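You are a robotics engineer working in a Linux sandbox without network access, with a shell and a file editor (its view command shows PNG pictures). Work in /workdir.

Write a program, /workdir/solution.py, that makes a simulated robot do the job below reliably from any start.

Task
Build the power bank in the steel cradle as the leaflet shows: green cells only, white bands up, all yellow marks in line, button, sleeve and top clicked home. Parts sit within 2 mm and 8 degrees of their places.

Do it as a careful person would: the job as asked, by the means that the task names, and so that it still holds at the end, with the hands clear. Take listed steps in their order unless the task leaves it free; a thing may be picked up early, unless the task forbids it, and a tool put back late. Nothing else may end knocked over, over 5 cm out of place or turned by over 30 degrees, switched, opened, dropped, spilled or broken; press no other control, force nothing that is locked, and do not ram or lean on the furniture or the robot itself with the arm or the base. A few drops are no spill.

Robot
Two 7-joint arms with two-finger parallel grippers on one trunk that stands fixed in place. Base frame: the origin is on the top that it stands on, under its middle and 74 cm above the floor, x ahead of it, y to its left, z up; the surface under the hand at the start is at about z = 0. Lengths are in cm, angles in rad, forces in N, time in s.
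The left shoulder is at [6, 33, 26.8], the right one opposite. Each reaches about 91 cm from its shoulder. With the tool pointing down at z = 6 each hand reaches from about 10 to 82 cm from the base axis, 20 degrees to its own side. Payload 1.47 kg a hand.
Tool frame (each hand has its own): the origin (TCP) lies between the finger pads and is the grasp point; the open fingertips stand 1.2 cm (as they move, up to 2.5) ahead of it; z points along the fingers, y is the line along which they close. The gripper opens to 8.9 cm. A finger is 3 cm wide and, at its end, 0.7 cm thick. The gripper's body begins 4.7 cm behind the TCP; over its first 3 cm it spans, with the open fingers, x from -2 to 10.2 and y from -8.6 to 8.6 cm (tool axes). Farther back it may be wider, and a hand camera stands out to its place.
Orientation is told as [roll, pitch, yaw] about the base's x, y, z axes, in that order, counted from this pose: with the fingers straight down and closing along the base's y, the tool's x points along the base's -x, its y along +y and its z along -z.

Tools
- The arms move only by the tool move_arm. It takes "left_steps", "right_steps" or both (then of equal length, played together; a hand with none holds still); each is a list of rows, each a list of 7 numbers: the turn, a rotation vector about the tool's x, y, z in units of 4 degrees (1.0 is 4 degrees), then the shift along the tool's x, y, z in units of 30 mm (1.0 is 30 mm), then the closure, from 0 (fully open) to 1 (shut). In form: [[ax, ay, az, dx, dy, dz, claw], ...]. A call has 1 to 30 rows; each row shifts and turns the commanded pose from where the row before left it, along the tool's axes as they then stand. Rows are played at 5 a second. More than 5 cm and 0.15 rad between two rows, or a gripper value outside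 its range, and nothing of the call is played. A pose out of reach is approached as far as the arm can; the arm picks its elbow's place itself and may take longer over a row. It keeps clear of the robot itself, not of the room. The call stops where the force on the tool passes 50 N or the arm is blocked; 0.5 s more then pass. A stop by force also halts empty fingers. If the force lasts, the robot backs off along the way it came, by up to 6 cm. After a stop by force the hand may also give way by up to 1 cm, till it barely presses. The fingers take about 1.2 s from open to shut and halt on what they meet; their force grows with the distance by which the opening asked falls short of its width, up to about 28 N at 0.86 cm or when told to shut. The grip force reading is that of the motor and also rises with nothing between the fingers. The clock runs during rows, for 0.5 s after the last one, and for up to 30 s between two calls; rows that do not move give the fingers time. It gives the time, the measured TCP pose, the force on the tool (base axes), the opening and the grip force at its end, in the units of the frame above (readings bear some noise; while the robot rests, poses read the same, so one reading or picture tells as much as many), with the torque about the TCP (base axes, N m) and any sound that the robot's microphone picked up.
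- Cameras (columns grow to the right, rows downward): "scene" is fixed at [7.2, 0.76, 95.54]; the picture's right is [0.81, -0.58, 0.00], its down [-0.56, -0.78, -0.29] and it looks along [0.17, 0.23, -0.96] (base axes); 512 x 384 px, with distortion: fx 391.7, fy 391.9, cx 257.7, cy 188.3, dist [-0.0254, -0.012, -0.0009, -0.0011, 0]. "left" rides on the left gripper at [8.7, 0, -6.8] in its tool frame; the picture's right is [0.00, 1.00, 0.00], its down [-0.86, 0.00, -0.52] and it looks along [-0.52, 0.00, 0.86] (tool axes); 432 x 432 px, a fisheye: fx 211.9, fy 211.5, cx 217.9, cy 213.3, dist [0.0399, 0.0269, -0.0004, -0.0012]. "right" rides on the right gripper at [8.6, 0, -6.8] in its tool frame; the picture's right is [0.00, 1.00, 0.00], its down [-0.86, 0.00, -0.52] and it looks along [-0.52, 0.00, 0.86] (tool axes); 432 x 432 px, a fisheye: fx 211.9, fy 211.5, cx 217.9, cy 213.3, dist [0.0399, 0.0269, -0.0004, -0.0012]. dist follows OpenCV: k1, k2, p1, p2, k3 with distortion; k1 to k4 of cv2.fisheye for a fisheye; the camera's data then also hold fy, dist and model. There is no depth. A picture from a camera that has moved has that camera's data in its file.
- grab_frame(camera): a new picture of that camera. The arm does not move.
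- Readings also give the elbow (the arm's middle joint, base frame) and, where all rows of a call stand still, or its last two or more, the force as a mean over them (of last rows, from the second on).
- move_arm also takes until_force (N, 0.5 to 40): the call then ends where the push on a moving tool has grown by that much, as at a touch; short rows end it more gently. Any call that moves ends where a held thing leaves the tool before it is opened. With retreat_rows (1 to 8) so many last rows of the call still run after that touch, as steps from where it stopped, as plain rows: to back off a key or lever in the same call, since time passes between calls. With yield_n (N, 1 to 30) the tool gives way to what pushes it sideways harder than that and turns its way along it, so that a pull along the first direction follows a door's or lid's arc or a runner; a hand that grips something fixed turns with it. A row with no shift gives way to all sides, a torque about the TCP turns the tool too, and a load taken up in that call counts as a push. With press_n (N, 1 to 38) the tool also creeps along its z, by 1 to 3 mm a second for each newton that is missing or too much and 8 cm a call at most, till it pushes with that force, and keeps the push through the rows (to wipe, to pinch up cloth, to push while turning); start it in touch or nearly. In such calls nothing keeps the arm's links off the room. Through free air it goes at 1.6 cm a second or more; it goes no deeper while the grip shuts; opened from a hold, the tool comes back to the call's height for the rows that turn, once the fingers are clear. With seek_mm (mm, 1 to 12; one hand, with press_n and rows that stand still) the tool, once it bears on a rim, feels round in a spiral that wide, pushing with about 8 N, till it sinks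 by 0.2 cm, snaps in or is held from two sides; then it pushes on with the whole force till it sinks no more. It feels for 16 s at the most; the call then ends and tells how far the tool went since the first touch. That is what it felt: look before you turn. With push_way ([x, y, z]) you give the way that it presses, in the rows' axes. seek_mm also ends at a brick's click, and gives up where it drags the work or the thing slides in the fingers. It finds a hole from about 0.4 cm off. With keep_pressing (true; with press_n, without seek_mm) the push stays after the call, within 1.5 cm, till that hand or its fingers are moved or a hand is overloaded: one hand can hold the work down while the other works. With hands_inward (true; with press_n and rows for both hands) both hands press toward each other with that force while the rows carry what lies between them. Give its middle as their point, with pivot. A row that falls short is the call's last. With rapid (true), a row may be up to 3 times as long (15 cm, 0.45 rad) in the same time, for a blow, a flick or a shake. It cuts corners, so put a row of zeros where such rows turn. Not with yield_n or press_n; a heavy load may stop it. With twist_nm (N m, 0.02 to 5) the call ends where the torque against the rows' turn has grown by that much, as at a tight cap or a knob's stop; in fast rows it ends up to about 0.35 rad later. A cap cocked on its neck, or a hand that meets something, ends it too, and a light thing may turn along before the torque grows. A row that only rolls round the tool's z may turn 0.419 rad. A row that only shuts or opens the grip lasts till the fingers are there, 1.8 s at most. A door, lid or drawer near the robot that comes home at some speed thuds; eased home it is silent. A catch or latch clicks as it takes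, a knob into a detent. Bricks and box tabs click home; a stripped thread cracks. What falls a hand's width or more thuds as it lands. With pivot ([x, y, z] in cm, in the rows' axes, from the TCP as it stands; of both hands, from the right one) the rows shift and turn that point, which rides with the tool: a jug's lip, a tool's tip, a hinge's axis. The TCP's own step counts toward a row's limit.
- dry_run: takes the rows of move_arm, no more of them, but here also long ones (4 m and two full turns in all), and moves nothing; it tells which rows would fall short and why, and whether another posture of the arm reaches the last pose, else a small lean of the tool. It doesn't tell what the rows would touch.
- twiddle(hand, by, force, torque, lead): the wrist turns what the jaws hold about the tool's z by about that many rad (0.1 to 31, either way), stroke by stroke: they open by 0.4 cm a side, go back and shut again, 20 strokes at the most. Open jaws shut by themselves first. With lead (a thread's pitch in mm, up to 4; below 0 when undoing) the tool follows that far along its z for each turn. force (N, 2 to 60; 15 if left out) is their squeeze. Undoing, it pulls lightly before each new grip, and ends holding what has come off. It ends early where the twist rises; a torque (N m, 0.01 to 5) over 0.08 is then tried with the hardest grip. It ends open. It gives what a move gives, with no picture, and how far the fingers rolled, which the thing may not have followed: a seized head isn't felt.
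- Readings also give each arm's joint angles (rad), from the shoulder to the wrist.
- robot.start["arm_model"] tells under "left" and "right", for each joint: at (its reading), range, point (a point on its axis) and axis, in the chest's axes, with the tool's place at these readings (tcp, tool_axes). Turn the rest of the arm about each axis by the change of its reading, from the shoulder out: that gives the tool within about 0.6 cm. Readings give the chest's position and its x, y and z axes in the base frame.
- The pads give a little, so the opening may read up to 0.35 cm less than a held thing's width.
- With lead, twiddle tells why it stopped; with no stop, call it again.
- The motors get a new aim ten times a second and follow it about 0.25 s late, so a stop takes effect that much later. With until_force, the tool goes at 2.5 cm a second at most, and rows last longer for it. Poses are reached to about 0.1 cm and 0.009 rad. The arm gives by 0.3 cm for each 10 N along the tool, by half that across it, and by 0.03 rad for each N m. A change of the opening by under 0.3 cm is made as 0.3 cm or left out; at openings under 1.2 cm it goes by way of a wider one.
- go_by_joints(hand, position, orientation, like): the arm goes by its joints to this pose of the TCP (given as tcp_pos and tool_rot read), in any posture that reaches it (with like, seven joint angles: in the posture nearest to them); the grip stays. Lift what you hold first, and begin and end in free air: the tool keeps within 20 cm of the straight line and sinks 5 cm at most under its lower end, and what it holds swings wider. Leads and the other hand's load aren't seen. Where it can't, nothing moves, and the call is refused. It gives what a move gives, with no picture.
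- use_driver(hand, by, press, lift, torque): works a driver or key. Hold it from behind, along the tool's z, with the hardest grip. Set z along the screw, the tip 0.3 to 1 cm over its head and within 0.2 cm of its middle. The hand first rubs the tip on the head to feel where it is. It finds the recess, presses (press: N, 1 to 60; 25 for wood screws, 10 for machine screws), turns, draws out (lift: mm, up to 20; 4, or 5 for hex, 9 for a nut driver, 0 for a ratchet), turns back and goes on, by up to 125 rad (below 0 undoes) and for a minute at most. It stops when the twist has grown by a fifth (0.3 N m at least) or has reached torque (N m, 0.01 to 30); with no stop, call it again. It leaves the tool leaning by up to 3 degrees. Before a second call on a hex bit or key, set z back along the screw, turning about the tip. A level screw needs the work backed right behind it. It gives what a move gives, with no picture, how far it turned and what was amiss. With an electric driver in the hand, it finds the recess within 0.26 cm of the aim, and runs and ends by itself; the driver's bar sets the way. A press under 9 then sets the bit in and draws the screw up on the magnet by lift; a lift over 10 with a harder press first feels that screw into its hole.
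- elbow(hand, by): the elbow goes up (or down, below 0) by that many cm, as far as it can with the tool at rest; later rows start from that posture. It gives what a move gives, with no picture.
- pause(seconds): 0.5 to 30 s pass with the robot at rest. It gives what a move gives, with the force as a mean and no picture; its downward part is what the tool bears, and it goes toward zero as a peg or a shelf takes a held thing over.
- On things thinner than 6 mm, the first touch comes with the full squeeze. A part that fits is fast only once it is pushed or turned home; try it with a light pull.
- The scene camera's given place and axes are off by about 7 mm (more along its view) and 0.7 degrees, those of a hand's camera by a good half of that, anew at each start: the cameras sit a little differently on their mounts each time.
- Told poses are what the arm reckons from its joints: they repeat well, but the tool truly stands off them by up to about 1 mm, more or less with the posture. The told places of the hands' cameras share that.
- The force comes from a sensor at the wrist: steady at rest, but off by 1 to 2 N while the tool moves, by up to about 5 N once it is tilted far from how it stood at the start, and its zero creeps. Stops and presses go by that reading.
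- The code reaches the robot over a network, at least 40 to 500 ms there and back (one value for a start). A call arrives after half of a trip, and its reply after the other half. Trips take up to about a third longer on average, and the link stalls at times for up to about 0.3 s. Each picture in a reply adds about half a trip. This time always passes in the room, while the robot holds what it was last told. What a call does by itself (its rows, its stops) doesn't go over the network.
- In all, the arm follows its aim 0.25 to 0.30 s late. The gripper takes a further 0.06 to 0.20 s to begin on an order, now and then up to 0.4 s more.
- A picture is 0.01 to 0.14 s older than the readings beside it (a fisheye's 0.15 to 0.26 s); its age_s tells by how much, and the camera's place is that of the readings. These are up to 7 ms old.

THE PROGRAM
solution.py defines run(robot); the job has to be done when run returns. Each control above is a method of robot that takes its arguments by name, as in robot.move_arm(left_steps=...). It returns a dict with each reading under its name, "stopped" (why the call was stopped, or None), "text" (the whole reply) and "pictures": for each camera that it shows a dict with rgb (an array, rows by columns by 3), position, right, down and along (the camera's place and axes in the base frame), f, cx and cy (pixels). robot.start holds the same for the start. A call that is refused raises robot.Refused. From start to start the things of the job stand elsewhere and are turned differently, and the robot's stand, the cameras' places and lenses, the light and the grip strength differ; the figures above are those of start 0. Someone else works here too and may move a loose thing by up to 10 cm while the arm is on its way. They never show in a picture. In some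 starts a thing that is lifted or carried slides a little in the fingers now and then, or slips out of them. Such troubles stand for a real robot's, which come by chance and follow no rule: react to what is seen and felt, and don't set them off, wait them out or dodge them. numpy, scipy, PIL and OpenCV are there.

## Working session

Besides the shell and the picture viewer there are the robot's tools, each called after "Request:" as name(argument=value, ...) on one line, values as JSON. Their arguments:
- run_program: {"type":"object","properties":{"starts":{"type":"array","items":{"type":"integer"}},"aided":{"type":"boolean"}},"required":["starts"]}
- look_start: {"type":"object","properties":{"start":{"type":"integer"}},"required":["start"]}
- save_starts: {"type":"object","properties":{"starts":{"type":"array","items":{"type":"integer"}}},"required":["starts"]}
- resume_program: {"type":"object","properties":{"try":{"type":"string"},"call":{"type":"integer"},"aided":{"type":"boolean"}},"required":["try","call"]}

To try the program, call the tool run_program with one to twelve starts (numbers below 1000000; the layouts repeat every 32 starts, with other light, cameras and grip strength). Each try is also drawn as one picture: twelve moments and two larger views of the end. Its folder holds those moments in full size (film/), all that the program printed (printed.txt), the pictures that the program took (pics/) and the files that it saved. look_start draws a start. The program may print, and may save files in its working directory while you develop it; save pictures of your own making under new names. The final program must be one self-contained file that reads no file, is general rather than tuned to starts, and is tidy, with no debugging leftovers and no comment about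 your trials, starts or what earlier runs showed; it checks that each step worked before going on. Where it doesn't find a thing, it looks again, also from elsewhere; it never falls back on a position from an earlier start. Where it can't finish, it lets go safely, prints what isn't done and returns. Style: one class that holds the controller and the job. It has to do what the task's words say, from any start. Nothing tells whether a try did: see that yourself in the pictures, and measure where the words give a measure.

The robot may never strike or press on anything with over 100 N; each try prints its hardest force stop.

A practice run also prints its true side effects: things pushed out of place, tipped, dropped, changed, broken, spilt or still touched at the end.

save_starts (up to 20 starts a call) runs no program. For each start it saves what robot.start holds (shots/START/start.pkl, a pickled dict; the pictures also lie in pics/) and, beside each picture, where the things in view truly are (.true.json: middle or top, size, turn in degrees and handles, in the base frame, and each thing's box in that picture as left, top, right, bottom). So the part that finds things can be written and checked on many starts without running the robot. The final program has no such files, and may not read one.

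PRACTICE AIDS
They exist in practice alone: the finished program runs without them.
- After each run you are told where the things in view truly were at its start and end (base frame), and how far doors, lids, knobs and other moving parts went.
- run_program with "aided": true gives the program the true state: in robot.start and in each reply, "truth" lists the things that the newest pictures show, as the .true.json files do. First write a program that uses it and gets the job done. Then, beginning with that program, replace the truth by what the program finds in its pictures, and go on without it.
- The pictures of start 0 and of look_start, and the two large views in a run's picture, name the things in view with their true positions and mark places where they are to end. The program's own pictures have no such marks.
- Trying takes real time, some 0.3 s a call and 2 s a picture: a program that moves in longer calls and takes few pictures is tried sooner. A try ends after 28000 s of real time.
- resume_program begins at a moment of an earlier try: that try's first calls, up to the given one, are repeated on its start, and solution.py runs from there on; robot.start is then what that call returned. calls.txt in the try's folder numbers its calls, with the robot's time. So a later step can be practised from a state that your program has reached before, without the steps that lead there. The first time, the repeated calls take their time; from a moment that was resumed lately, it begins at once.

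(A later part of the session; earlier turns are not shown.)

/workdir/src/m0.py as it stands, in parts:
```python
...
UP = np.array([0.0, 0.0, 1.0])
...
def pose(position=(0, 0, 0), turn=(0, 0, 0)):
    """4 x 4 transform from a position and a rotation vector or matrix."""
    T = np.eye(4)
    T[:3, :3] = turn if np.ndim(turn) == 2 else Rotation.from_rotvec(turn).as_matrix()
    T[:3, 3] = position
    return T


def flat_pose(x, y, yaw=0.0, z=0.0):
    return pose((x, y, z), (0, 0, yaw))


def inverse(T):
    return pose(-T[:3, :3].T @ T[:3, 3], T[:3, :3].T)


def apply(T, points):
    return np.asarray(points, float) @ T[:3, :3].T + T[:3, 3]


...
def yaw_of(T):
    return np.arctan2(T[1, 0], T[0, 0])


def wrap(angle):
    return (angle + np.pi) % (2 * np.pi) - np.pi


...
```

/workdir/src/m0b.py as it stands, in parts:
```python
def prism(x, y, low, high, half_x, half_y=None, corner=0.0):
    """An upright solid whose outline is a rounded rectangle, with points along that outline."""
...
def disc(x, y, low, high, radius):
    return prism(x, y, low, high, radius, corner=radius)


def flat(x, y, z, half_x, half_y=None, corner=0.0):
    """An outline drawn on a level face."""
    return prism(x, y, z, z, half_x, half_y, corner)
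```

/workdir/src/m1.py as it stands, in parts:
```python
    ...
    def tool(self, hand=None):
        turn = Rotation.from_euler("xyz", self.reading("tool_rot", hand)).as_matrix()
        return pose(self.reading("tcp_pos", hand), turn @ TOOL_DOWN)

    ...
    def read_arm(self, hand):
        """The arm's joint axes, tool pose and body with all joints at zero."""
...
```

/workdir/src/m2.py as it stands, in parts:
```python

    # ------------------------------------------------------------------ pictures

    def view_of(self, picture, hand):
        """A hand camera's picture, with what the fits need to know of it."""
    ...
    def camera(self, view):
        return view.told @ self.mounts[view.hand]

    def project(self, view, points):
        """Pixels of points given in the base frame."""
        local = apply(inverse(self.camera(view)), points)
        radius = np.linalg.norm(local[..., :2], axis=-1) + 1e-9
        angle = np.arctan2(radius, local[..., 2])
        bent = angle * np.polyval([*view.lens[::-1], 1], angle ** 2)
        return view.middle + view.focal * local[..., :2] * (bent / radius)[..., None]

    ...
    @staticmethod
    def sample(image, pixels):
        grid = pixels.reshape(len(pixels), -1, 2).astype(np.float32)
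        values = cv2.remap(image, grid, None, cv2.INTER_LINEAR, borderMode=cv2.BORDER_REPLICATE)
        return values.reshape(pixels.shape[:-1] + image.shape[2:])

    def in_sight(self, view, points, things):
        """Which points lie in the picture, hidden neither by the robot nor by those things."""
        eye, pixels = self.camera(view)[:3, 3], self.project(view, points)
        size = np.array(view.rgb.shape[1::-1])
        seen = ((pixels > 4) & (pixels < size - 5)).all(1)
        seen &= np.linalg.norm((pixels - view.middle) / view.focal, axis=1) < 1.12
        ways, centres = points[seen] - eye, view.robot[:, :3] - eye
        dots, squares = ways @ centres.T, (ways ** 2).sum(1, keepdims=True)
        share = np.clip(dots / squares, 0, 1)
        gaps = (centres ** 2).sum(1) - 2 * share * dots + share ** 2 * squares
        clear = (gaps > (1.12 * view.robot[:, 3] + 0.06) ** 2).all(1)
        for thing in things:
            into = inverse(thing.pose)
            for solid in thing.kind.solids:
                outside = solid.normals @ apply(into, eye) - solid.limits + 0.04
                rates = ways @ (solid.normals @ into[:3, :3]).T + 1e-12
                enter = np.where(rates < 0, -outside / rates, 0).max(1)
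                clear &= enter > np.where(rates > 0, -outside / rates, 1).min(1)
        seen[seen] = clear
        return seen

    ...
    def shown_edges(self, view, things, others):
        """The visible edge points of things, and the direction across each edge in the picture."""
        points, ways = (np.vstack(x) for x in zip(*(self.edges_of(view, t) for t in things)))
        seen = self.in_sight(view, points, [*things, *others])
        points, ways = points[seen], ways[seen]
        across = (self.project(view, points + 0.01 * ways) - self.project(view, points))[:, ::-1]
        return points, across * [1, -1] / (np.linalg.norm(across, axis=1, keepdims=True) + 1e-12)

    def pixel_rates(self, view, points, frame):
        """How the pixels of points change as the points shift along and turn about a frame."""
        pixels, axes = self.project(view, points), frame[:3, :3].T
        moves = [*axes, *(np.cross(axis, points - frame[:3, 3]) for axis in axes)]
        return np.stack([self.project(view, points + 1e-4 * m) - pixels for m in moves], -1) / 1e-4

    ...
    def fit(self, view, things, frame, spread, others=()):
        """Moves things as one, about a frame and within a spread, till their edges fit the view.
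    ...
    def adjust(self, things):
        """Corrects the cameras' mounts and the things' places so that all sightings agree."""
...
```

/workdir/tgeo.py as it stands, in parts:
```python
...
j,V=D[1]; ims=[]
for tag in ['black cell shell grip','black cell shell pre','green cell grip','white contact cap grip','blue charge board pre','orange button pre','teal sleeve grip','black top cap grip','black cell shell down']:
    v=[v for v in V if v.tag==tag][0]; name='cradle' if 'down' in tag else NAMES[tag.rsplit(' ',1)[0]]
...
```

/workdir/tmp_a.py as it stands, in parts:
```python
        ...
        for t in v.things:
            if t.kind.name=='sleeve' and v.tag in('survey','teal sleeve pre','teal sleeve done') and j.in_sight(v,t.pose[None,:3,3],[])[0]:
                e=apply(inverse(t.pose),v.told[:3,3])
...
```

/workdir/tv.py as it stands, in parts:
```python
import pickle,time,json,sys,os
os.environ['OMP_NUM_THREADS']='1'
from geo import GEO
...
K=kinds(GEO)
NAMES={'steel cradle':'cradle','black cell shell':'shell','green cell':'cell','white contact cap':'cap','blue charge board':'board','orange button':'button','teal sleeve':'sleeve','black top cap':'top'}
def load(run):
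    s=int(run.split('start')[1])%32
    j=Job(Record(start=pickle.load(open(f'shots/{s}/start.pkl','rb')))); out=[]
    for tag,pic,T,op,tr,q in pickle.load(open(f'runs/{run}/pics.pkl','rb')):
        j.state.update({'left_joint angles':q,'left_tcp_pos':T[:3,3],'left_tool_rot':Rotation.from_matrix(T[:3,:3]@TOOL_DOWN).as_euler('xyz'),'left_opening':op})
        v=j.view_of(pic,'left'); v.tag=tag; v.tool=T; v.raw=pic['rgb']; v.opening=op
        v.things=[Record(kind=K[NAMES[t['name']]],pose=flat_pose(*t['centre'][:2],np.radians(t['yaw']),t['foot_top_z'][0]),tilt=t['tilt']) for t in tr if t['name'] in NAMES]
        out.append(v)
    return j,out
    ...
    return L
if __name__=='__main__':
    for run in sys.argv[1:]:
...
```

View /workdir/v/a.png

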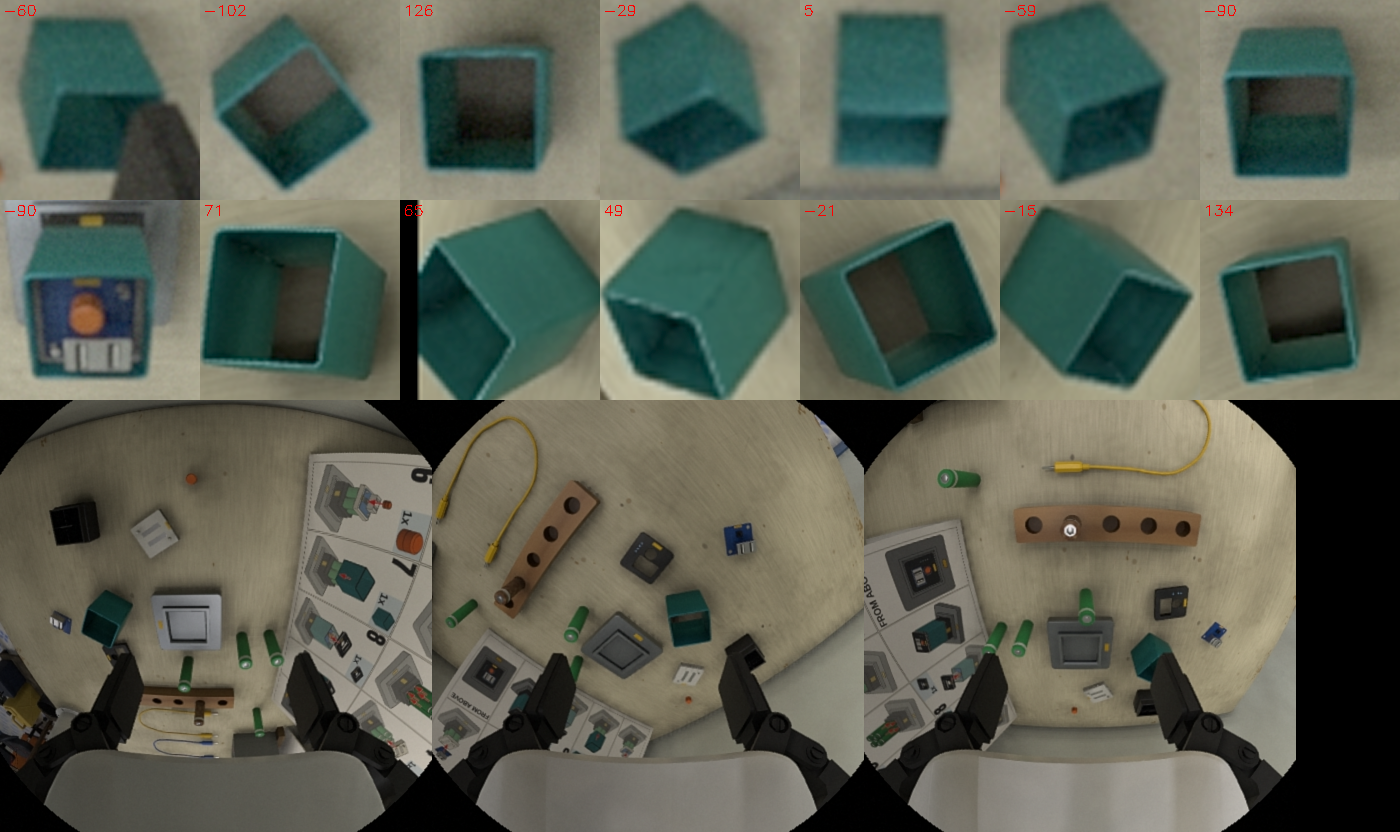

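```bash
cd /workdir && cat > src/m0c.py <<'E'


def block(x, y, low, high, half_x, half_y):
    return prism(x, y, low, high, half_x, half_y)


def sign(spots, beside, normals, size, colour, contrast):
    """Patches that stand out from what lies beside them and so tell which way round a thing is."""
    return Record(spots=np.array(spots, float), beside=np.array(beside, float), size=size,
                  normals=np.array(normals, float), mix=np.array(colour) / contrast)


def yellow_mark(y, z, size, contrast, normal=UP):
    return sign([(-0.2, y, z), (0.2, y, z)], [(-1.2, y, z), (1.2, y, z)], [normal] * 2, size,
                (0, 1, -1), contrast)


def white_band(radius, z, plain_z):
    ring = Rotation.from_rotvec(np.outer(np.arange(12) * np.pi / 6, UP)).apply((1, 0, 0))
    ring = np.vstack([ring, np.linalg.qr([[0.0, 1, 0], [1, 0, 0], [0, 0, 1]])[0][:0]])
    return sign(radius * ring + z * UP, radius * ring + plain_z * UP, ring, 0.45, (0, 1, 1), 0.2)


def hollows(spots, beside, normal, size):
    return sign(spots, beside, [normal] * len(spots), size, (-1, 0, 0), 0.25)


def kind(name, solids, lines=(), marks=(), signs=(), colour=None, fill=0.9, height=None,
         sides=1, same_sides=False, lies_down=False, count=1, **handling):
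    """What a thing looks like. sides: how often its outline repeats in a full turn (0: round)."""
    body = solids[0]
    height = height or max(solid.high for solid in solids)
    middle = pose((0, 0, height / 2))
    quarters = [flat_pose(0, 0, k * np.pi / 2) for k in range(1 if same_sides else 4)]
    over = middle @ pose(turn=(np.pi, 0, 0)) @ inverse(middle)
    rests = [(np.eye(4), 2 * np.pi / sides if sides else 0)]
    if lies_down:
        rests.append((pose(turn=(np.pi / 2, 0, 0)), np.pi))
    return Record(
        name=name, solids=list(solids), lines=list(lines), marks=list(marks), signs=signs,
        colour=np.array(colour or [(0, 0)] * 3), fill=fill, height=height, round=not sides,
        count=count, rests=rests, middle=middle[:3, 3], quarters=quarters,
        twins=quarters + [over @ quarter for quarter in quarters] * bool(signs and handling),
        hull=np.vstack([np.insert(s.ring, 2, z, axis=1) for s in solids for z in (s.low, s.high)]),
        inner=body.middle + body.half * list(itertools.product((-0.6, -0.2, 0.2, 0.6), repeat=3)),
        **handling)


# Colours are ranges of brightness, redness and blueness, as logarithms relative to the table.
ANY, GREY_RED, GREY_BLUE = (-9, 9), (-0.16, 0.08), (0.06, 0.45)
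CRADLE = kind("cradle", [prism(0, 0, 0, 1.6, 4.76, corner=0.75), prism(0, 0, 1.6, 2.45, 3.16)],
              [flat(0, 0, 2.45, 2.7)], [flat(0, -4, 1.6, 0.7, 0.3)], [yellow_mark(-4, 1.6, 0.6, 0.25)],
              colour=[(-1.3, 0.5), GREY_RED, GREY_BLUE], sides=4)
SHELL = kind("shell", [prism(0, 0, 0, 2.55, 2.47, corner=0.38), prism(0, 0, 2.55, 3.55, 2.27)],
             marks=[prism(0, -2.5, 1.1, 2.15, 0.5, 0.02)],
             signs=[yellow_mark(-2.5, 1.6, 1.0, 0.2, (0, -1, 0))],
             colour=[(-9, -1.3), ANY, (-0.05, 9)], height=3.6, sides=4, lies_down=True,
             width=5.0, hold=(0, 0, 1.6))
CELL = kind("cell", [disc(0, 0, 0, 6.4, 0.88)], [flat(0, 0, 6.4, 0.52, corner=0.52)],
            [disc(0, 0, 5.43, 5.89, 0.89)], [white_band(0.89, 5.66, 4.6)],
            colour=[ANY, (-9, -0.2), (-9, -0.1)], height=6.5, sides=0, same_sides=True,
            lies_down=True, count=4, width=1.8, hold=(0, 0, 5.2))
CAP = kind("cap", [prism(0, 0, 0, 0.9, 2.23, corner=0.2)],
           [flat(0.7, 0, 0.9, 0.3, 1.3), flat(-0.7, 0, 0.9, 0.3, 1.3)], [flat(0, -2.08, 0.9, 0.5, 0.15)],
           [yellow_mark(-2.05, 0.9, 0.35, 0.08)], colour=[(-0.45, 9), GREY_RED, (0.05, 0.45)],
           fill=0.8, sides=2, width=4.45, hold=(0, 0, 0.15))
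BOARD = kind("board", [prism(0, 0, 0, 0.14, 1.9, corner=0.3), prism(-0.4, 0.85, 0.2, 1.5, 1.28, 0.76, 0.2)],
             [flat(1.4, 1.4, 0.14, 0.2, corner=0.2), flat(-1.4, -1.4, 0.14, 0.2, corner=0.2)],
             [flat(0, -1.74, 0.14, 0.5, 0.18)], [yellow_mark(-1.72, 0.14, 0.36, 0.2)],
             colour=[ANY, (-9, -0.09), (0.27, 9)], fill=0.45, width=2.6, hold=(-0.4, 0.85, 0.6))
BUTTON = kind("button", [disc(0, 0, 0, 1.02, 0.59)],
              signs=[hollows([(0, 0, 0)] * 2, [(0.44, 0, 0), (0, 0.44, 0)], -UP, 0.5)],
              colour=[ANY, (0.25, 9), (-9, -0.1)], height=1.1, sides=0, same_sides=True,
              lies_down=True, width=1.2, hold=(0, 0, 0.2))
SLEEVE = kind("sleeve", [prism(0, 0, 0, 5.32, 2.5, corner=0.44)], [flat(0, 0, 5.32, 2.33, corner=0.28)],
              colour=[ANY, (-9, -0.35), (-0.1, 0.35)], fill=0.7, height=5.4, sides=4, same_sides=True,
              lies_down=True, width=5.0, hold=(0, 0, 3.4))
TOP = kind("top", [prism(0, 0, 0.45, 1.08, 2.5, corner=0.44), prism(0, 0, 0, 0.45, 2.29, corner=0.2)],
           [flat(-0.4, 0.86, 1.08, 1.45, 0.89), flat(0, -0.78, 1.08, 0.75, corner=0.75)],
           [flat(0, -2.1, 1.08, 0.62, 0.2)], [yellow_mark(-2.1, 1.08, 0.4, 0.2)],
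           colour=[(-1.7, -0.4), GREY_RED, GREY_BLUE], fill=0.5, height=1.1,
           width=5.0, hold=(0, 0, 0.3))
PARTS = [SHELL, CELL, CAP, BOARD, BUTTON, SLEEVE, TOP]

# The fixed bench, in the cradle's frame: two walls, the cell stand with its rusty cell, instruments.
BENCH = kind("bench", [block(-33.3, 0, 0, 150, 5, 150), block(0, 42, 0, 150, 150, 5),
                       block(18, -3.5, 0, 2.2, 2, 10.8), block(18, 0.8, 0, 7.1, 0.9, 0.9),
                       block(54, 13.5, 0, 9.4, 19.5, 5.5), block(54, 29.4, 0, 28, 21, 7.8)])
LEAFLET = kind("leaflet", [block(0, 0.15, 0, 29.5, 21, 0.15)])
LEAFLET_LEAN = 0.44
E
cat > src/m3.py <<'E'

    # ------------------------------------------------------------------ finding things

    def others(self, *apart):
        """All that stands on the bench or is in the hand, apart from these things."""
        things = [*self.fixtures, *self.stack, *self.loose]
        if self.held:
            self.held.pose = self.tool() @ self.held.in_hand
            things.append(self.held)
        return [thing for thing in things if all(thing is not t for t in apart)]

    def ground(self, spacing):
        """A grid over the part of the table where things may lie."""
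        frame, spans = np.eye(4), ((8, 80), (-65, 65))
        if self.stack:
            frame, spans = self.stack[0].pose, ((-27.5, 32), (-38, 26))
        xs, ys = np.meshgrid(*(np.arange(*span, spacing) for span in spans))
        return apply(frame, np.stack([xs, ys, 0 * xs], -1))

    def read_colours(self, view):
        """Gives a view each pixel's brightness, redness and blueness relative to the table."""
        logs = np.log(view.rgb + 8)
        shades = np.stack([logs.mean(2), logs[..., 0] - logs[..., 1], logs[..., 2] - logs[..., 1]], 2)
        spots = self.ground(1.5).reshape(-1, 3)
        spots = spots[np.linalg.norm(spots - view.told[:3, 3], axis=1) < 1.8 * view.told[2, 3] + 8]
        spots = spots[self.in_sight(view, spots, self.others())]
        if len(spots) > 40:
            seen = self.sample(shades, self.project(view, spots))
            low, high = np.percentile(seen[:, 2], (5, 25))
            table = np.median(seen[(seen[:, 2] >= low) & (seen[:, 2] <= high)], axis=0)
            alike = (np.abs(seen - table) < (0.6, 0.05, 0.05)).all(1)
            self.table_colour[view.hand] = np.median(seen[alike], axis=0) if alike.any() else table
        view.shades = shades - self.table_colour.get(view.hand, np.median(shades, (0, 1)))

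    @staticmethod
    def coloured(view, kind):
        return cv2.inRange(view.shades, *map(tuple, kind.colour.T.tolist())).astype(np.float32) / 255

    @staticmethod
    def resting(kind, turn, spot):
        """The pose, so turned, with the thing's middle over a spot and its foot at its level."""
        lowest = (kind.hull @ turn[:3, :3].T)[:, 2].min()
        return pose(np.subtract(spot, [*(turn[:3, :3] @ kind.middle)[:2], lowest]), turn[:3, :3])

    @staticmethod
    def middle(thing):
        return apply(thing.pose, thing.kind.middle)

    def distance(self, view, thing):
        return np.linalg.norm(self.middle(thing) - self.camera(view)[:3, 3])

    def filled(self, view, thing, others):
        """How much of a thing's inside is in sight, and how much of that has its colour."""
        inner = apply(thing.pose, thing.kind.inner)
        seen = self.in_sight(view, inner, others)
        if not seen.any():
            return 0.0, 0.0
        share = self.sample(self.coloured(view, thing.kind), self.project(view, inner[seen])).mean()
        return seen.mean(), min(1.0, share / thing.kind.fill)

    def spills(self, view, thing):
        """How much of a rim just outside a thing's outline still has the thing's colour."""
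        outline = self.project(view, apply(thing.pose, thing.kind.hull)).astype(np.float32)
        inside = np.zeros(view.rgb.shape[:2], np.uint8)
        cv2.fillConvexPoly(inside, np.rint(cv2.convexHull(outline)).astype(np.int32), 1)
        near, far = (cv2.dilate(inside, np.ones((k, k), np.uint8)) for k in (7, 13))
        return self.coloured(view, thing.kind)[far > near].mean() if inside.any() else 1.0

    def match(self, view, kind, poses, reach, others):
        """The thing that fits the view best, each pose being shifted over the table within reach."""
        colour, last = self.coloured(view, kind), np.array(view.rgb.shape[1::-1]) - 1
        distance = np.linalg.norm(poses[0][:3, 3] - self.camera(view)[:3, 3])
        steps = np.arange(0, reach, max(distance / 190, reach / 14))
        shifts = np.array(list(itertools.product(np.r_[-steps[:0:-1], steps], repeat=2)))
        found = []
        for guess in poses:
            edge, across = self.shown_edges(view, [Record(kind=kind, pose=guess)], others)
            inner = apply(guess, kind.inner[::3])
            inner = inner[self.in_sight(view, inner, others)]
            if len(edge) < 12 or len(inner) < 4:
                continue
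            edge, across = edge[::1 + len(edge) // 110], across[::1 + len(edge) // 110]
            points = np.vstack([edge, inner])
            rates = self.pixel_rates(view, points, np.eye(4))[..., :2]
            pixels = self.project(view, points) + (rates @ shifts.T).transpose(2, 0, 1)
            x, y = np.clip(np.rint(pixels), 0, last).astype(int).transpose(2, 0, 1)
            way = np.rint(np.arctan2(across[:, 1], across[:, 0]) * 8 / np.pi).astype(int) % 8
            score = view.edges[way, y[:, :len(edge)], x[:, :len(edge)]].mean(1, dtype=np.float32)
            score += 0.5 * np.minimum(colour[y[:, len(edge):], x[:, len(edge):]].mean(1) / kind.fill, 1)
            found.append((score.max(), flat_pose(*shifts[score.argmax()]) @ guess))
        best = None
        for _, guess in sorted(found, key=lambda entry: -entry[0])[:2]:
            thing = Record(kind=kind, pose=guess, sightings=[], misses=0)
            frame = pose(self.middle(thing))
            upright = kind.round and abs(guess[2, 2]) > 0.7
            seen = self.fit(view, [thing], frame, [0.3, 0.3, 0.02, 0.003, 0.003, 1e-4 if upright else 0.08], others)
            if seen:
                x, y, *_, yaw = seen.change
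                thing.pose = frame @ flat_pose(x, y, yaw) @ inverse(frame) @ guess
                thing.sightings, thing.fill = [seen], self.filled(view, thing, others)[1]
                thing.quality = seen.quality = seen.support * min(1.0, thing.fill / 0.8)
                best = thing if best is None or thing.quality > best.quality else best
        return best

    def track(self, view, thing):
        """Adds a sighting of a known thing, or notes that it has been moved or is gone."""
        others, distance = self.others(thing), self.distance(view, thing)
        shown, fill = self.filled(view, thing, others)
        if shown < 0.3 or distance > 55:
            return
        settled = self.views_taken[view.hand] > 3
        found = self.match(view, thing.kind, [thing.pose], 1.0 if settled else 2.0, others)
        if found and found.quality > 0.42:
            shift = np.linalg.norm(self.middle(found) - self.middle(thing))
            if settled and len(thing.sightings) > 1 and shift > 0.25 + 0.015 * distance and shown > 0.7 and thing.kind is not CRADLE:
                self.landmarks.append(Record(**vars(thing)))
                thing.sightings, thing.pose = [], found.pose
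            thing.sightings = thing.sightings[-7:] + found.sightings
            thing.misses = 0
        elif shown > 0.7 and distance < 35 and thing.kind is not CRADLE:
            thing.misses += 1 if fill > 0.4 else 3
            if thing.misses >= min(3, 1 + len(thing.sightings)):
                self.lose(thing)

    def lose(self, thing, radius=9.0):
        """Forgets where a thing is, and marks the table round its last place as worth a look."""
        self.loose = [t for t in self.loose if t is not thing]
        if len(thing.sightings) > 1:
            self.landmarks.append(thing)
        gaps = np.linalg.norm(self.patches[:, :2] - self.middle(thing)[:2], axis=1)
        self.unseen = np.maximum(self.unseen, 0.03 + np.exp(-0.5 * (gaps / radius) ** 2))

    def likely_spots(self, view, kind, turn):
        """Places where the view has the colour of a thing so turned, and no known thing is."""
        extent = np.ptp(kind.hull @ turn[:3, :3].T, axis=0)
        ground, eye = self.ground(0.4), self.camera(view)[:3, 3]
        near = np.linalg.norm(ground - eye, axis=2) < (70 if kind is CRADLE else 30 + 3 * extent.max())
        colour, votes = self.coloured(view, kind), np.zeros(near.shape, np.float32)
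        heights = extent[2] * np.array([0.2, 0.5, 0.8] if extent[2] > 3 else [0.5])
        for height in heights:
            points = ground[near] + height * UP
            vote = self.sample(colour, self.project(view, points)) if len(points) else np.zeros(0)
            behind = eye + (points[vote > 0] - eye) * eye[2] / (eye[2] - height)
            vote[vote > 0] *= (self.in_sight(view, points[vote > 0], self.fixtures[1:])
                               & self.in_sight(view, behind, self.others(*self.fixtures[1:]), 0.35))
            votes[near] += vote / len(heights)
        size = np.sqrt(extent[0] * extent[1]) / 0.4
        inside, around = (cv2.GaussianBlur(votes, (0, 0), k * size) for k in (0.3, 0.9))
        blobs = (inside - around) / kind.fill
        window = np.ones((2 * int(size / 2) + 3,) * 2, np.uint8)
        peaks = (blobs > 0.16) & (blobs == cv2.dilate(blobs, window))
        return ground[peaks][np.argsort(-blobs[peaks])][:kind.count + 2]

    def discover(self, view, kind):
        """New things of a kind that the view shows."""
        found = []
        for turn, span in kind.rests:
            yaws = np.arange(0, span, np.pi / 24) if span else [0.0]
            for spot in self.likely_spots(view, kind, turn):
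                poses = [self.resting(kind, flat_pose(0, 0, yaw) @ turn, spot) for yaw in yaws]
                thing = self.match(view, kind, poses, 0.9 + 0.15 * np.ptp(kind.hull, axis=0).max(), self.others())
                if thing and self.filled(view, thing, self.others())[0] > 0.5:
                    thing.spill = self.spills(view, thing)
                    thing.quality -= max(0.0, thing.spill - 0.2) + 0.05 * (turn[2, 2] < 0.5)
                    found.append(thing)
        return found

    def overlap(self, a, b):
        """Whether either thing's middle part lies in the other."""
        def within(thing, other):
            points = apply(inverse(other.pose) @ thing.pose, thing.kind.inner)
            return any((points @ s.normals.T < s.limits + 0.1).all(1).any() for s in other.kind.solids)
        return within(a, b) or within(b, a)

    def evidence(self, view, thing, others):
        """How well a view bears out the signs of a thing in that pose; below 0 it belies them."""
        total = 0.0
        for mark in thing.kind.signs:
            spots, beside = apply(thing.pose, mark.spots), apply(thing.pose, mark.beside)
            towards = self.camera(view)[:3, 3] - spots
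            facing = (towards * (mark.normals @ thing.pose[:3, :3].T)).sum(1)
            width = mark.size * view.focal[0] * facing / (towards ** 2).sum(1)
            shown = self.in_sight(view, np.vstack([spots, beside]), [thing, *others])
            shown = shown.reshape(2, -1).all(0) & (width > 1.2) & (facing > 0.2 * np.linalg.norm(towards, axis=1))
            if shown.any():
                shades = [self.sample(view.shades, self.project(view, p[shown])) for p in (spots, beside)]
                contrast = np.median((shades[0] - shades[1]) @ mark.mix)
                total += np.clip(contrast - 1, -1, 1) * min(1.0, (width[shown].max() - 1.2) / 2)
        return total

    def orient(self, thing):
        """Picks, among the poses with the same outline, the one that the signs bear out."""
        twins, others = thing.kind.twins, self.others(thing)
        poses = [thing.pose @ twin for twin in twins]
        scores = np.array([sum(self.evidence(seen.view, Record(kind=thing.kind, pose=T), others)
                               for seen in thing.sightings) for T in poses])
        scores += [0.6 * T[2, 2] * (abs(T[2, 2]) > 0.5) for T in poses]
        best = int(np.argmax(scores - 1e-3 * np.arange(len(twins))))
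        thing.pose = poses[best]
        for seen in thing.sightings:
            seen.points = apply(inverse(twins[best]), seen.points)
        rivals = [i for i, T in enumerate(poses) if i != best
                  and (thing.pose[2, 2] > 0.9 or T[:3, 2] @ thing.pose[:3, 2] < 0)]
        thing.margin = scores[best] - max(scores[rivals], default=-9)
        thing.rivals = [poses[i] for i in rivals if scores[best] - scores[i] < 0.9]

    def place_leaflet(self, view):
        """Scores the leaflet's possible places by where the view shows paper and where table."""
        cradle = self.stack[0].pose
        spots = np.array(list(itertools.product(np.arange(-27, 30, 0.7), np.arange(12, 20, 0.4), [0])))
        seen = apply(cradle, spots)
        near = np.linalg.norm(seen - self.camera(view)[:3, 3], axis=1) < 45
        near &= self.in_sight(view, seen, self.others(*self.fixtures[1:]), 0.3)
        if near.any():
            shades = self.sample(view.shades, self.project(view, seen[near]))
            paper = np.where(np.abs(shades[:, 1:]).max(1) > 0.06, 1.0, -1.0)
            eye = apply(inverse(cradle), self.camera(view)[:3, 3])
            for i, (y, yaw) in enumerate(self.leaflet_lines):
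                into = inverse(flat_pose(0, y, yaw) @ pose(turn=(-LEAFLET_LEAN, 0, 0)))
                start, ends = apply(into, eye), apply(into, spots[near])
                behind = ends[:, 1] * start[1] < 0
                crossing = start[0] + (ends[behind, 0] - start[0]) * start[1] / (start[1] - ends[behind, 1])
                self.leaflet_scores[i] += (np.abs(crossing - self.leaflet_shifts[:, None]) < 21) @ paper[behind]
        line, shift = np.nonzero(self.leaflet_scores >= self.leaflet_scores.max() - 8)
        y, yaw = min(self.leaflet_lines[line].tolist())
        places = [flat_pose(0, y, yaw) @ flat_pose(x, 0) for x in {self.leaflet_shifts[shift.min()], self.leaflet_shifts[shift.max()]}]
        self.fixtures = [Record(kind=BENCH, pose=cradle)] + [
            Record(kind=LEAFLET, pose=cradle @ T @ pose(turn=(-LEAFLET_LEAN, 0, 0))) for T in places]

    def clearness(self, view, points, others):
        """How surely a view would show a small thing at each of these points (0..1)."""
        gaps = np.linalg.norm(points - self.camera(view)[:3, 3], axis=1)
        return self.in_sight(view, points, others) * np.clip((40 - gaps) / 14, 0, 0.85)

    def study(self, view):
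        """Brings all that is known of the bench up to date with a new view."""
        self.views_taken[view.hand] += 1
        self.read_colours(view)
        if self.stack:
            self.track(view, self.stack[0])
        else:
            found = [thing for thing in self.discover(view, CRADLE) if thing.quality > 0.45]
            for thing in found:
                self.orient(thing)
            found = [thing for thing in found if thing.margin > 0.5]
            if not found:
                return
            self.stack = [max(found, key=lambda thing: thing.quality)]
            self.patches = self.ground(3.0).reshape(-1, 3)
            self.unseen = np.exp(-0.5 * (np.linalg.norm(self.patches - self.stack[0].pose[:3, 3], axis=1) / 20) ** 2)
        self.place_leaflet(view)
        for thing in list(self.loose):
            self.track(view, thing)
        wanted = [k for k in PARTS if sum(t.kind is k for t in self.others(*self.loose)) < k.count]
        found = [thing for k in wanted for thing in self.discover(view, k)]
        for thing in sorted(found, key=lambda thing: -thing.quality):
            if thing.quality > 0.45 and not any(self.overlap(thing, t) for t in self.others()):
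                self.loose.append(thing)
        self.adjust([self.stack[0], *self.loose, *self.landmarks])
        for thing in [self.stack[0], *self.loose]:
            if thing.sightings[-1].view is view and (thing.kind is not CRADLE):
                self.orient(thing)
        self.unseen *= 1 - self.clearness(view, self.patches, self.others())
E
python3 - <<'E'
import re
s=open('/workdir/src/m2.py').read()
s=s.replace('def in_sight(self, view, points, things):','def in_sight(self, view, points, things, margin=-0.04):').replace("- solid.limits + 0.04","- solid.limits - margin")
open('/workdir/src/m2.py','w').write(s)
s=open('/workdir/src/m0c.py').read()
s=s.replace("    ring = np.vstack([ring, np.linalg.qr([[0.0, 1, 0], [1, 0, 0], [0, 0, 1]])[0][:0]])\n","")
open('/workdir/src/m0c.py','w').write(s)
E
cat > src/init.py <<'E'

SELF_GAP = 3.3
MOUNT_SPREAD = np.array([0.3, 0.3, 0.4, 0.006, 0.006, 0.006])
JOINT_WEIGHTS = np.array([1, 1, 1, 1, 0.7, 0.7, 0.35])


class PowerBankBuilder:
    """Drives the arms, keeps a model of the bench from the hand cameras and builds the power bank."""

    def __init__(self, robot):
        self.robot, self.state = robot, dict(robot.start)
        self.random = np.random.default_rng(0)
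        self.hand, self.claw = "left", {"left": 0.0, "right": 0.0}
        self.arms = {hand: self.read_arm(hand) for hand in self.claw}
        self.mounts = {hand: np.eye(4) for hand in self.claw}
        self.views_taken, self.table_colour = {hand: 0 for hand in self.claw}, {}
        self.fixtures, self.stack, self.loose, self.landmarks, self.held = [], [], [], [], None
        self.patches, self.unseen = np.zeros((0, 3)), np.zeros(0)
        self.leaflet_lines = np.array(list(itertools.product(np.arange(13, 18.1, 0.25), np.radians(np.arange(-4, 5)))))
        self.leaflet_shifts = np.arange(-7, 7.1, 0.5)
        self.leaflet_scores = np.zeros((len(self.leaflet_lines), len(self.leaflet_shifts)))

E
cat > td.py <<'E'
import os; os.environ['OMP_NUM_THREADS']='1'; os.environ['OPENBLAS_NUM_THREADS']='1'
import pickle,time,json,sys
exec(compile(''.join(open(f'src/{n}.py').read() for n in ('m0','m0b','m0c','init','m1','m2','m3')),'all','exec'))
open('all','w').write(''.join(open(f'src/{n}.py').read() for n in ('m0','m0b','m0c','init','m1','m2','m3')))
cv2.setNumThreads(1)
np.set_printoptions(precision=2,suppress=True,linewidth=200)
NAMES={'steel cradle':'cradle','black cell shell':'shell','green cell':'cell','white contact cap':'cap','blue charge board':'board','orange button':'button','teal sleeve':'sleeve','black top cap':'top'}
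def compare(j,thing,truth):
    c=[t for t in truth if NAMES.get(t['name'])==thing.kind.name]
    if not c: return 99,0,None
    m=j.middle(thing); t=min(c,key=lambda t:np.hypot(*(m[:2]-t['centre'][:2])))
    dy=np.degrees(wrap(yaw_of(thing.pose)-np.radians(t['yaw'])))
    if thing.kind.round: dy=0
    if thing.kind.name=='sleeve': dy=(dy+45)%90-45
    return np.hypot(*(m[:2]-t['centre'][:2])),dy,t
def report(j,truth):
    out=[]
    for th in j.stack[:1]+j.loose:
        d,dy,t=compare(j,th,truth); tilt=np.degrees(np.arccos(np.clip(th.pose[2,2],-1,1)))
        bad=d>1.2 or abs(dy)>8 or abs(tilt-t['tilt'])>15
        out.append((th,d,dy,tilt,bad))
    return out
if __name__=='__main__':
    from lay import things
    for s in map(int,sys.argv[1:]):
        d=pickle.load(open(f'shots/{s}/start.pkl','rb')); j=PowerBankBuilder(Record(start=d)); t0=time.time()
        for h in ('left','right'): j.study(j.view_of(d['pictures'][h],h))
        R=report(j,things(s))
        print(s,round(time.time()-t0,1),' '.join(('!!' if b else '')+'%s(%.1f,%d,q%.2f%s)'%(th.kind.name,d,dy,th.quality,',m%.1f'%th.margin if b or th.kind is CRADLE else '') for th,d,dy,tilt,b in R))
E
python3 td.py $(seq 0 15) > /tmp/o1 2>&1 & python3 td.py $(seq 16 31) > /tmp/o2 2>&1; wait; cat /tmp/o1 /tmp/o2
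```

```text
0 2.9 cradle(0.4,0,q0.69,m1.5) board(0.3,0,q0.82) cell(0.3,0,q0.79) cell(0.2,0,q0.75) sleeve(0.2,-1,q0.68) !!shell(0.3,-89,q0.67,m0.0) cap(0.3,0,q0.81) cell(0.6,0,q0.80)
1 2.0 cradle(0.3,-1,q0.63,m0.7) cell(0.3,0,q0.87) cell(0.2,0,q0.86) cell(0.3,0,q0.85) !!shell(0.6,-88,q0.60,m0.0)
Traceback (most recent call last):
  File "/workdir/td.py", line 27, in <module>
    for h in ('left','right'): j.study(j.view_of(d['pictures'][h],h))
                               ~~~~~~~^^^^^^^^^^^^^^^^^^^^^^^^^^^^^^^
  File "all", line 947, in study
    found = [thing for thing in self.discover(view, CRADLE) if thing.quality > 0.45]
                                ~~~~~~~~~~~~~^^^^^^^^^^^^^^
  File "all", line 864, in discover
    for spot in self.likely_spots(view, kind, turn):
                ~~~~~~~~~~~~~~~~~^^^^^^^^^^^^^^^^^^
  File "all", line 847, in likely_spots
    vote = self.sample(colour, self.project(view, points)) if len(points) else np.zeros(0)
           ~~~~~~~~~~~^^^^^^^^^^^^^^^^^^^^^^^^^^^^^^^^^^^^
  File "all", line 580, in sample
    values = cv2.remap(image, grid, None, cv2.INTER_LINEAR, borderMode=cv2.BORDER_REPLICATE)
cv2.error: OpenCV(4.12.0) /io/opencv/modules/imgproc/src/imgwarp.cpp:1713: error: (-215:Assertion failed) dst.cols < SHRT_MAX && dst.rows < SHRT_MAX && src.cols < SHRT_MAX && src.rows < SHRT_MAX in function 'remap'

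16 2.3 !!cradle(99.0,0,q0.60,m0.5) cell(0.2,0,q0.86) board(0.1,0,q0.75) top(0.1,0,q0.74) sleeve(0.1,1,q0.65)
Traceback (most recent call last):
  File "/workdir/td.py", line 27, in <module>
    for h in ('left','right'): j.study(j.view_of(d['pictures'][h],h))
                               ~~~~~~~^^^^^^^^^^^^^^^^^^^^^^^^^^^^^^^
  File "all", line 947, in study
    found = [thing for thing in self.discover(view, CRADLE) if thing.quality > 0.45]
                                ~~~~~~~~~~~~~^^^^^^^^^^^^^^
  File "all", line 864, in discover
    for spot in self.likely_spots(view, kind, turn):
                ~~~~~~~~~~~~~~~~~^^^^^^^^^^^^^^^^^^
  File "all", line 847, in likely_spots
    vote = self.sample(colour, self.project(view, points)) if len(points) else np.zeros(0)
           ~~~~~~~~~~~^^^^^^^^^^^^^^^^^^^^^^^^^^^^^^^^^^^^
  File "all", line 580, in sample
    values = cv2.remap(image, grid, None, cv2.INTER_LINEAR, borderMode=cv2.BORDER_REPLICATE)
cv2.error: OpenCV(4.12.0) /io/opencv/modules/imgproc/src/imgwarp.cpp:1713: error: (-215:Assertion failed) dst.cols < SHRT_MAX && dst.rows < SHRT_MAX && src.cols < SHRT_MAX && src.rows < SHRT_MAX in function 'remap'
```

```bash
cd /workdir && python3 - <<'E'
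s=open('src/m2.py').read()
a=s.index('    def sample(image, pixels):'); b=s.index('    def in_sight(')
s=s[:a]+'''    def sample(image, pixels):
        """An image's values between its pixels."""
        pixels = np.clip(pixels, 0, np.array(image.shape[1::-1]) - 1.001)
        x, y = np.moveaxis(pixels.astype(int), -1, 0)
        u, v = np.moveaxis(pixels % 1, -1, 0).reshape(2, *x.shape, *[1] * (image.ndim - 2))
        return ((1 - v) * ((1 - u) * image[y, x] + u * image[y, x + 1])
                + v * ((1 - u) * image[y + 1, x] + u * image[y + 1, x + 1]))

'''+s[b:]
open('src/m2.py','w').write(s)
s=open('src/m3.py').read()
s=s.replace("self.sample(colour, self.project(view, points)) if len(points) else np.zeros(0)","self.sample(colour, self.project(view, points))")
open('src/m3.py','w').write(s)
E
python3 td.py $(seq 0 15) > /tmp/o1 2>&1 & python3 td.py $(seq 16 31) > /tmp/o2 2>&1; wait; cat /tmp/o1 /tmp/o2
```

```text
0 3.8 cradle(0.4,0,q0.68,m1.5) board(0.3,0,q0.82) cell(0.3,0,q0.79) cell(0.2,0,q0.75) sleeve(0.2,-1,q0.69) !!shell(0.3,-89,q0.67,m0.0) cap(0.3,0,q0.81) cell(0.6,0,q0.80)
1 2.9 cradle(0.3,-1,q0.63,m0.7) cell(0.3,0,q0.87) cell(0.3,0,q0.86) cell(0.2,0,q0.85) !!shell(0.6,-88,q0.60,m0.0)
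2 5.4 cradle(0.1,0,q0.63,m1.7) board(0.3,0,q0.90) cell(0.3,0,q0.87) cell(0.3,0,q0.85) cell(0.2,0,q0.80) shell(0.1,0,q0.52) cell(0.3,0,q0.46) cap(0.2,0,q0.81)
3 2.8 cradle(0.9,0,q0.62,m0.9) cell(0.8,0,q0.83) cell(0.9,0,q0.72) cell(0.7,0,q0.66) !!top(27.5,-33,q0.59,m0.0) sleeve(0.8,0,q0.55)
4 2.0 cradle(0.1,0,q0.62,m1.2) board(0.3,0,q0.83) cell(0.2,0,q0.82) cell(0.3,0,q0.79) cell(0.3,0,q0.76) !!cell(1.2,0,q0.72,m1.0) cap(0.5,0,q0.69) !!top(28.9,8,q0.66,m0.1)
5 3.6 !!cradle(99.0,0,q0.57,m1.7) top(0.2,0,q0.90) cap(0.5,0,q0.85) cell(0.3,0,q0.85) cell(0.1,0,q0.76) cell(0.2,0,q0.72) shell(0.6,0,q0.57) cell(0.4,0,q0.90)
6 1.1 
7 1.4 cradle(0.5,0,q0.68,m0.8) cell(0.4,0,q0.87) cell(0.4,0,q0.65) shell(0.6,1,q0.55)
8 3.3 !!cradle(99.0,0,q0.61,m1.6) cell(0.3,0,q0.94) cell(0.3,0,q0.90) top(0.4,0,q0.84) cell(0.3,0,q0.81) cell(0.2,0,q0.78) !!top(10.2,-65,q0.63,m0.1)
9 1.5 
10 1.6 
11 2.4 cradle(0.4,0,q0.56,m0.9) cell(0.6,0,q0.85) cell(0.3,0,q0.83) board(0.4,0,q0.76) cell(0.4,0,q0.56) cell(0.7,0,q0.46)
12 1.5 
13 2.3 cradle(0.8,0,q0.75,m1.6) cell(0.7,0,q0.92) cell(0.7,0,q0.89) cell(0.7,0,q0.84) sleeve(0.7,-1,q0.79)
14 1.8 !!cradle(99.0,0,q0.62,m0.8) cell(0.6,0,q0.86) board(0.7,0,q0.76) top(0.7,0,q0.75) cell(0.7,0,q0.72)
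15 2.2 cradle(0.5,0,q0.68,m0.9) cell(0.6,0,q0.87) cell(0.3,0,q0.86) cell(0.5,0,q0.84) cell(0.4,0,q0.81) top(0.2,0,q0.76) !!shell(0.3,87,q0.57,m0.0) !!board(0.4,103,q0.48,m0.2)
16 3.0 !!cradle(99.0,0,q0.60,m0.5) cell(0.2,0,q0.86) board(0.1,0,q0.75) top(0.1,0,q0.74) sleeve(0.1,1,q0.65)
17 1.1 
18 2.3 !!cradle(99.0,0,q0.58,m1.6) board(0.4,0,q0.90) cell(0.6,0,q0.89) top(0.2,-1,q0.71) cell(0.3,0,q0.64)
19 1.2 
20 2.7 !!cradle(99.0,0,q0.71,m1.0) cap(0.6,0,q0.80) cell(0.6,0,q0.71) !!top(21.6,176,q0.58,m0.0) top(0.4,2,q0.51) cell(0.4,0,q0.82) cell(0.5,0,q0.82) !!sleeve(0.6,1,q0.60,m9.0) !!cell(2.4,0,q0.55,m0.9)
21 4.3 cradle(0.1,0,q0.53,m1.5) top(0.1,0,q0.90) cell(0.2,0,q0.82) cell(0.1,0,q0.79) sleeve(0.3,0,q0.74) board(0.1,0,q0.61) cell(0.2,0,q0.88) cap(0.1,0,q0.84) cell(0.2,0,q0.84)
22 1.9 cradle(0.5,0,q0.61,m1.1) cell(0.3,0,q0.85) cell(0.0,0,q0.83) cell(0.4,0,q0.82) board(0.2,-1,q0.68) top(0.3,0,q0.67)
23 0.9 
24 3.0 !!cradle(99.0,0,q0.58,m1.6) cell(0.6,0,q0.86) cell(0.5,0,q0.85) cell(0.5,0,q0.83) top(0.9,0,q0.78) cell(0.5,0,q0.73) !!shell(0.7,-88,q0.68,m0.0)
25 1.8 cradle(0.6,0,q0.63,m0.6) cell(0.5,0,q0.63) !!top(12.0,169,q0.49,m0.0)
26 1.1 
27 2.0 !!cradle(99.0,0,q0.63,m0.8) cell(0.4,0,q0.88) cell(0.3,0,q0.87) !!sleeve(0.5,0,q0.87,m9.0) cell(0.2,0,q0.87) board(0.4,0,q0.79)
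28 1.6 
29 2.4 cradle(0.1,0,q0.63,m0.5) cell(0.3,0,q0.87) cell(0.3,0,q0.82) cell(0.2,0,q0.59)
30 4.0 cradle(0.6,0,q0.52,m2.0) cell(0.7,0,q0.93) cell(0.7,0,q0.89) cell(0.6,0,q0.87) board(0.8,0,q0.80) top(0.7,0,q0.80) !!shell(0.6,179,q0.71,m0.0)
31 1.2 
```

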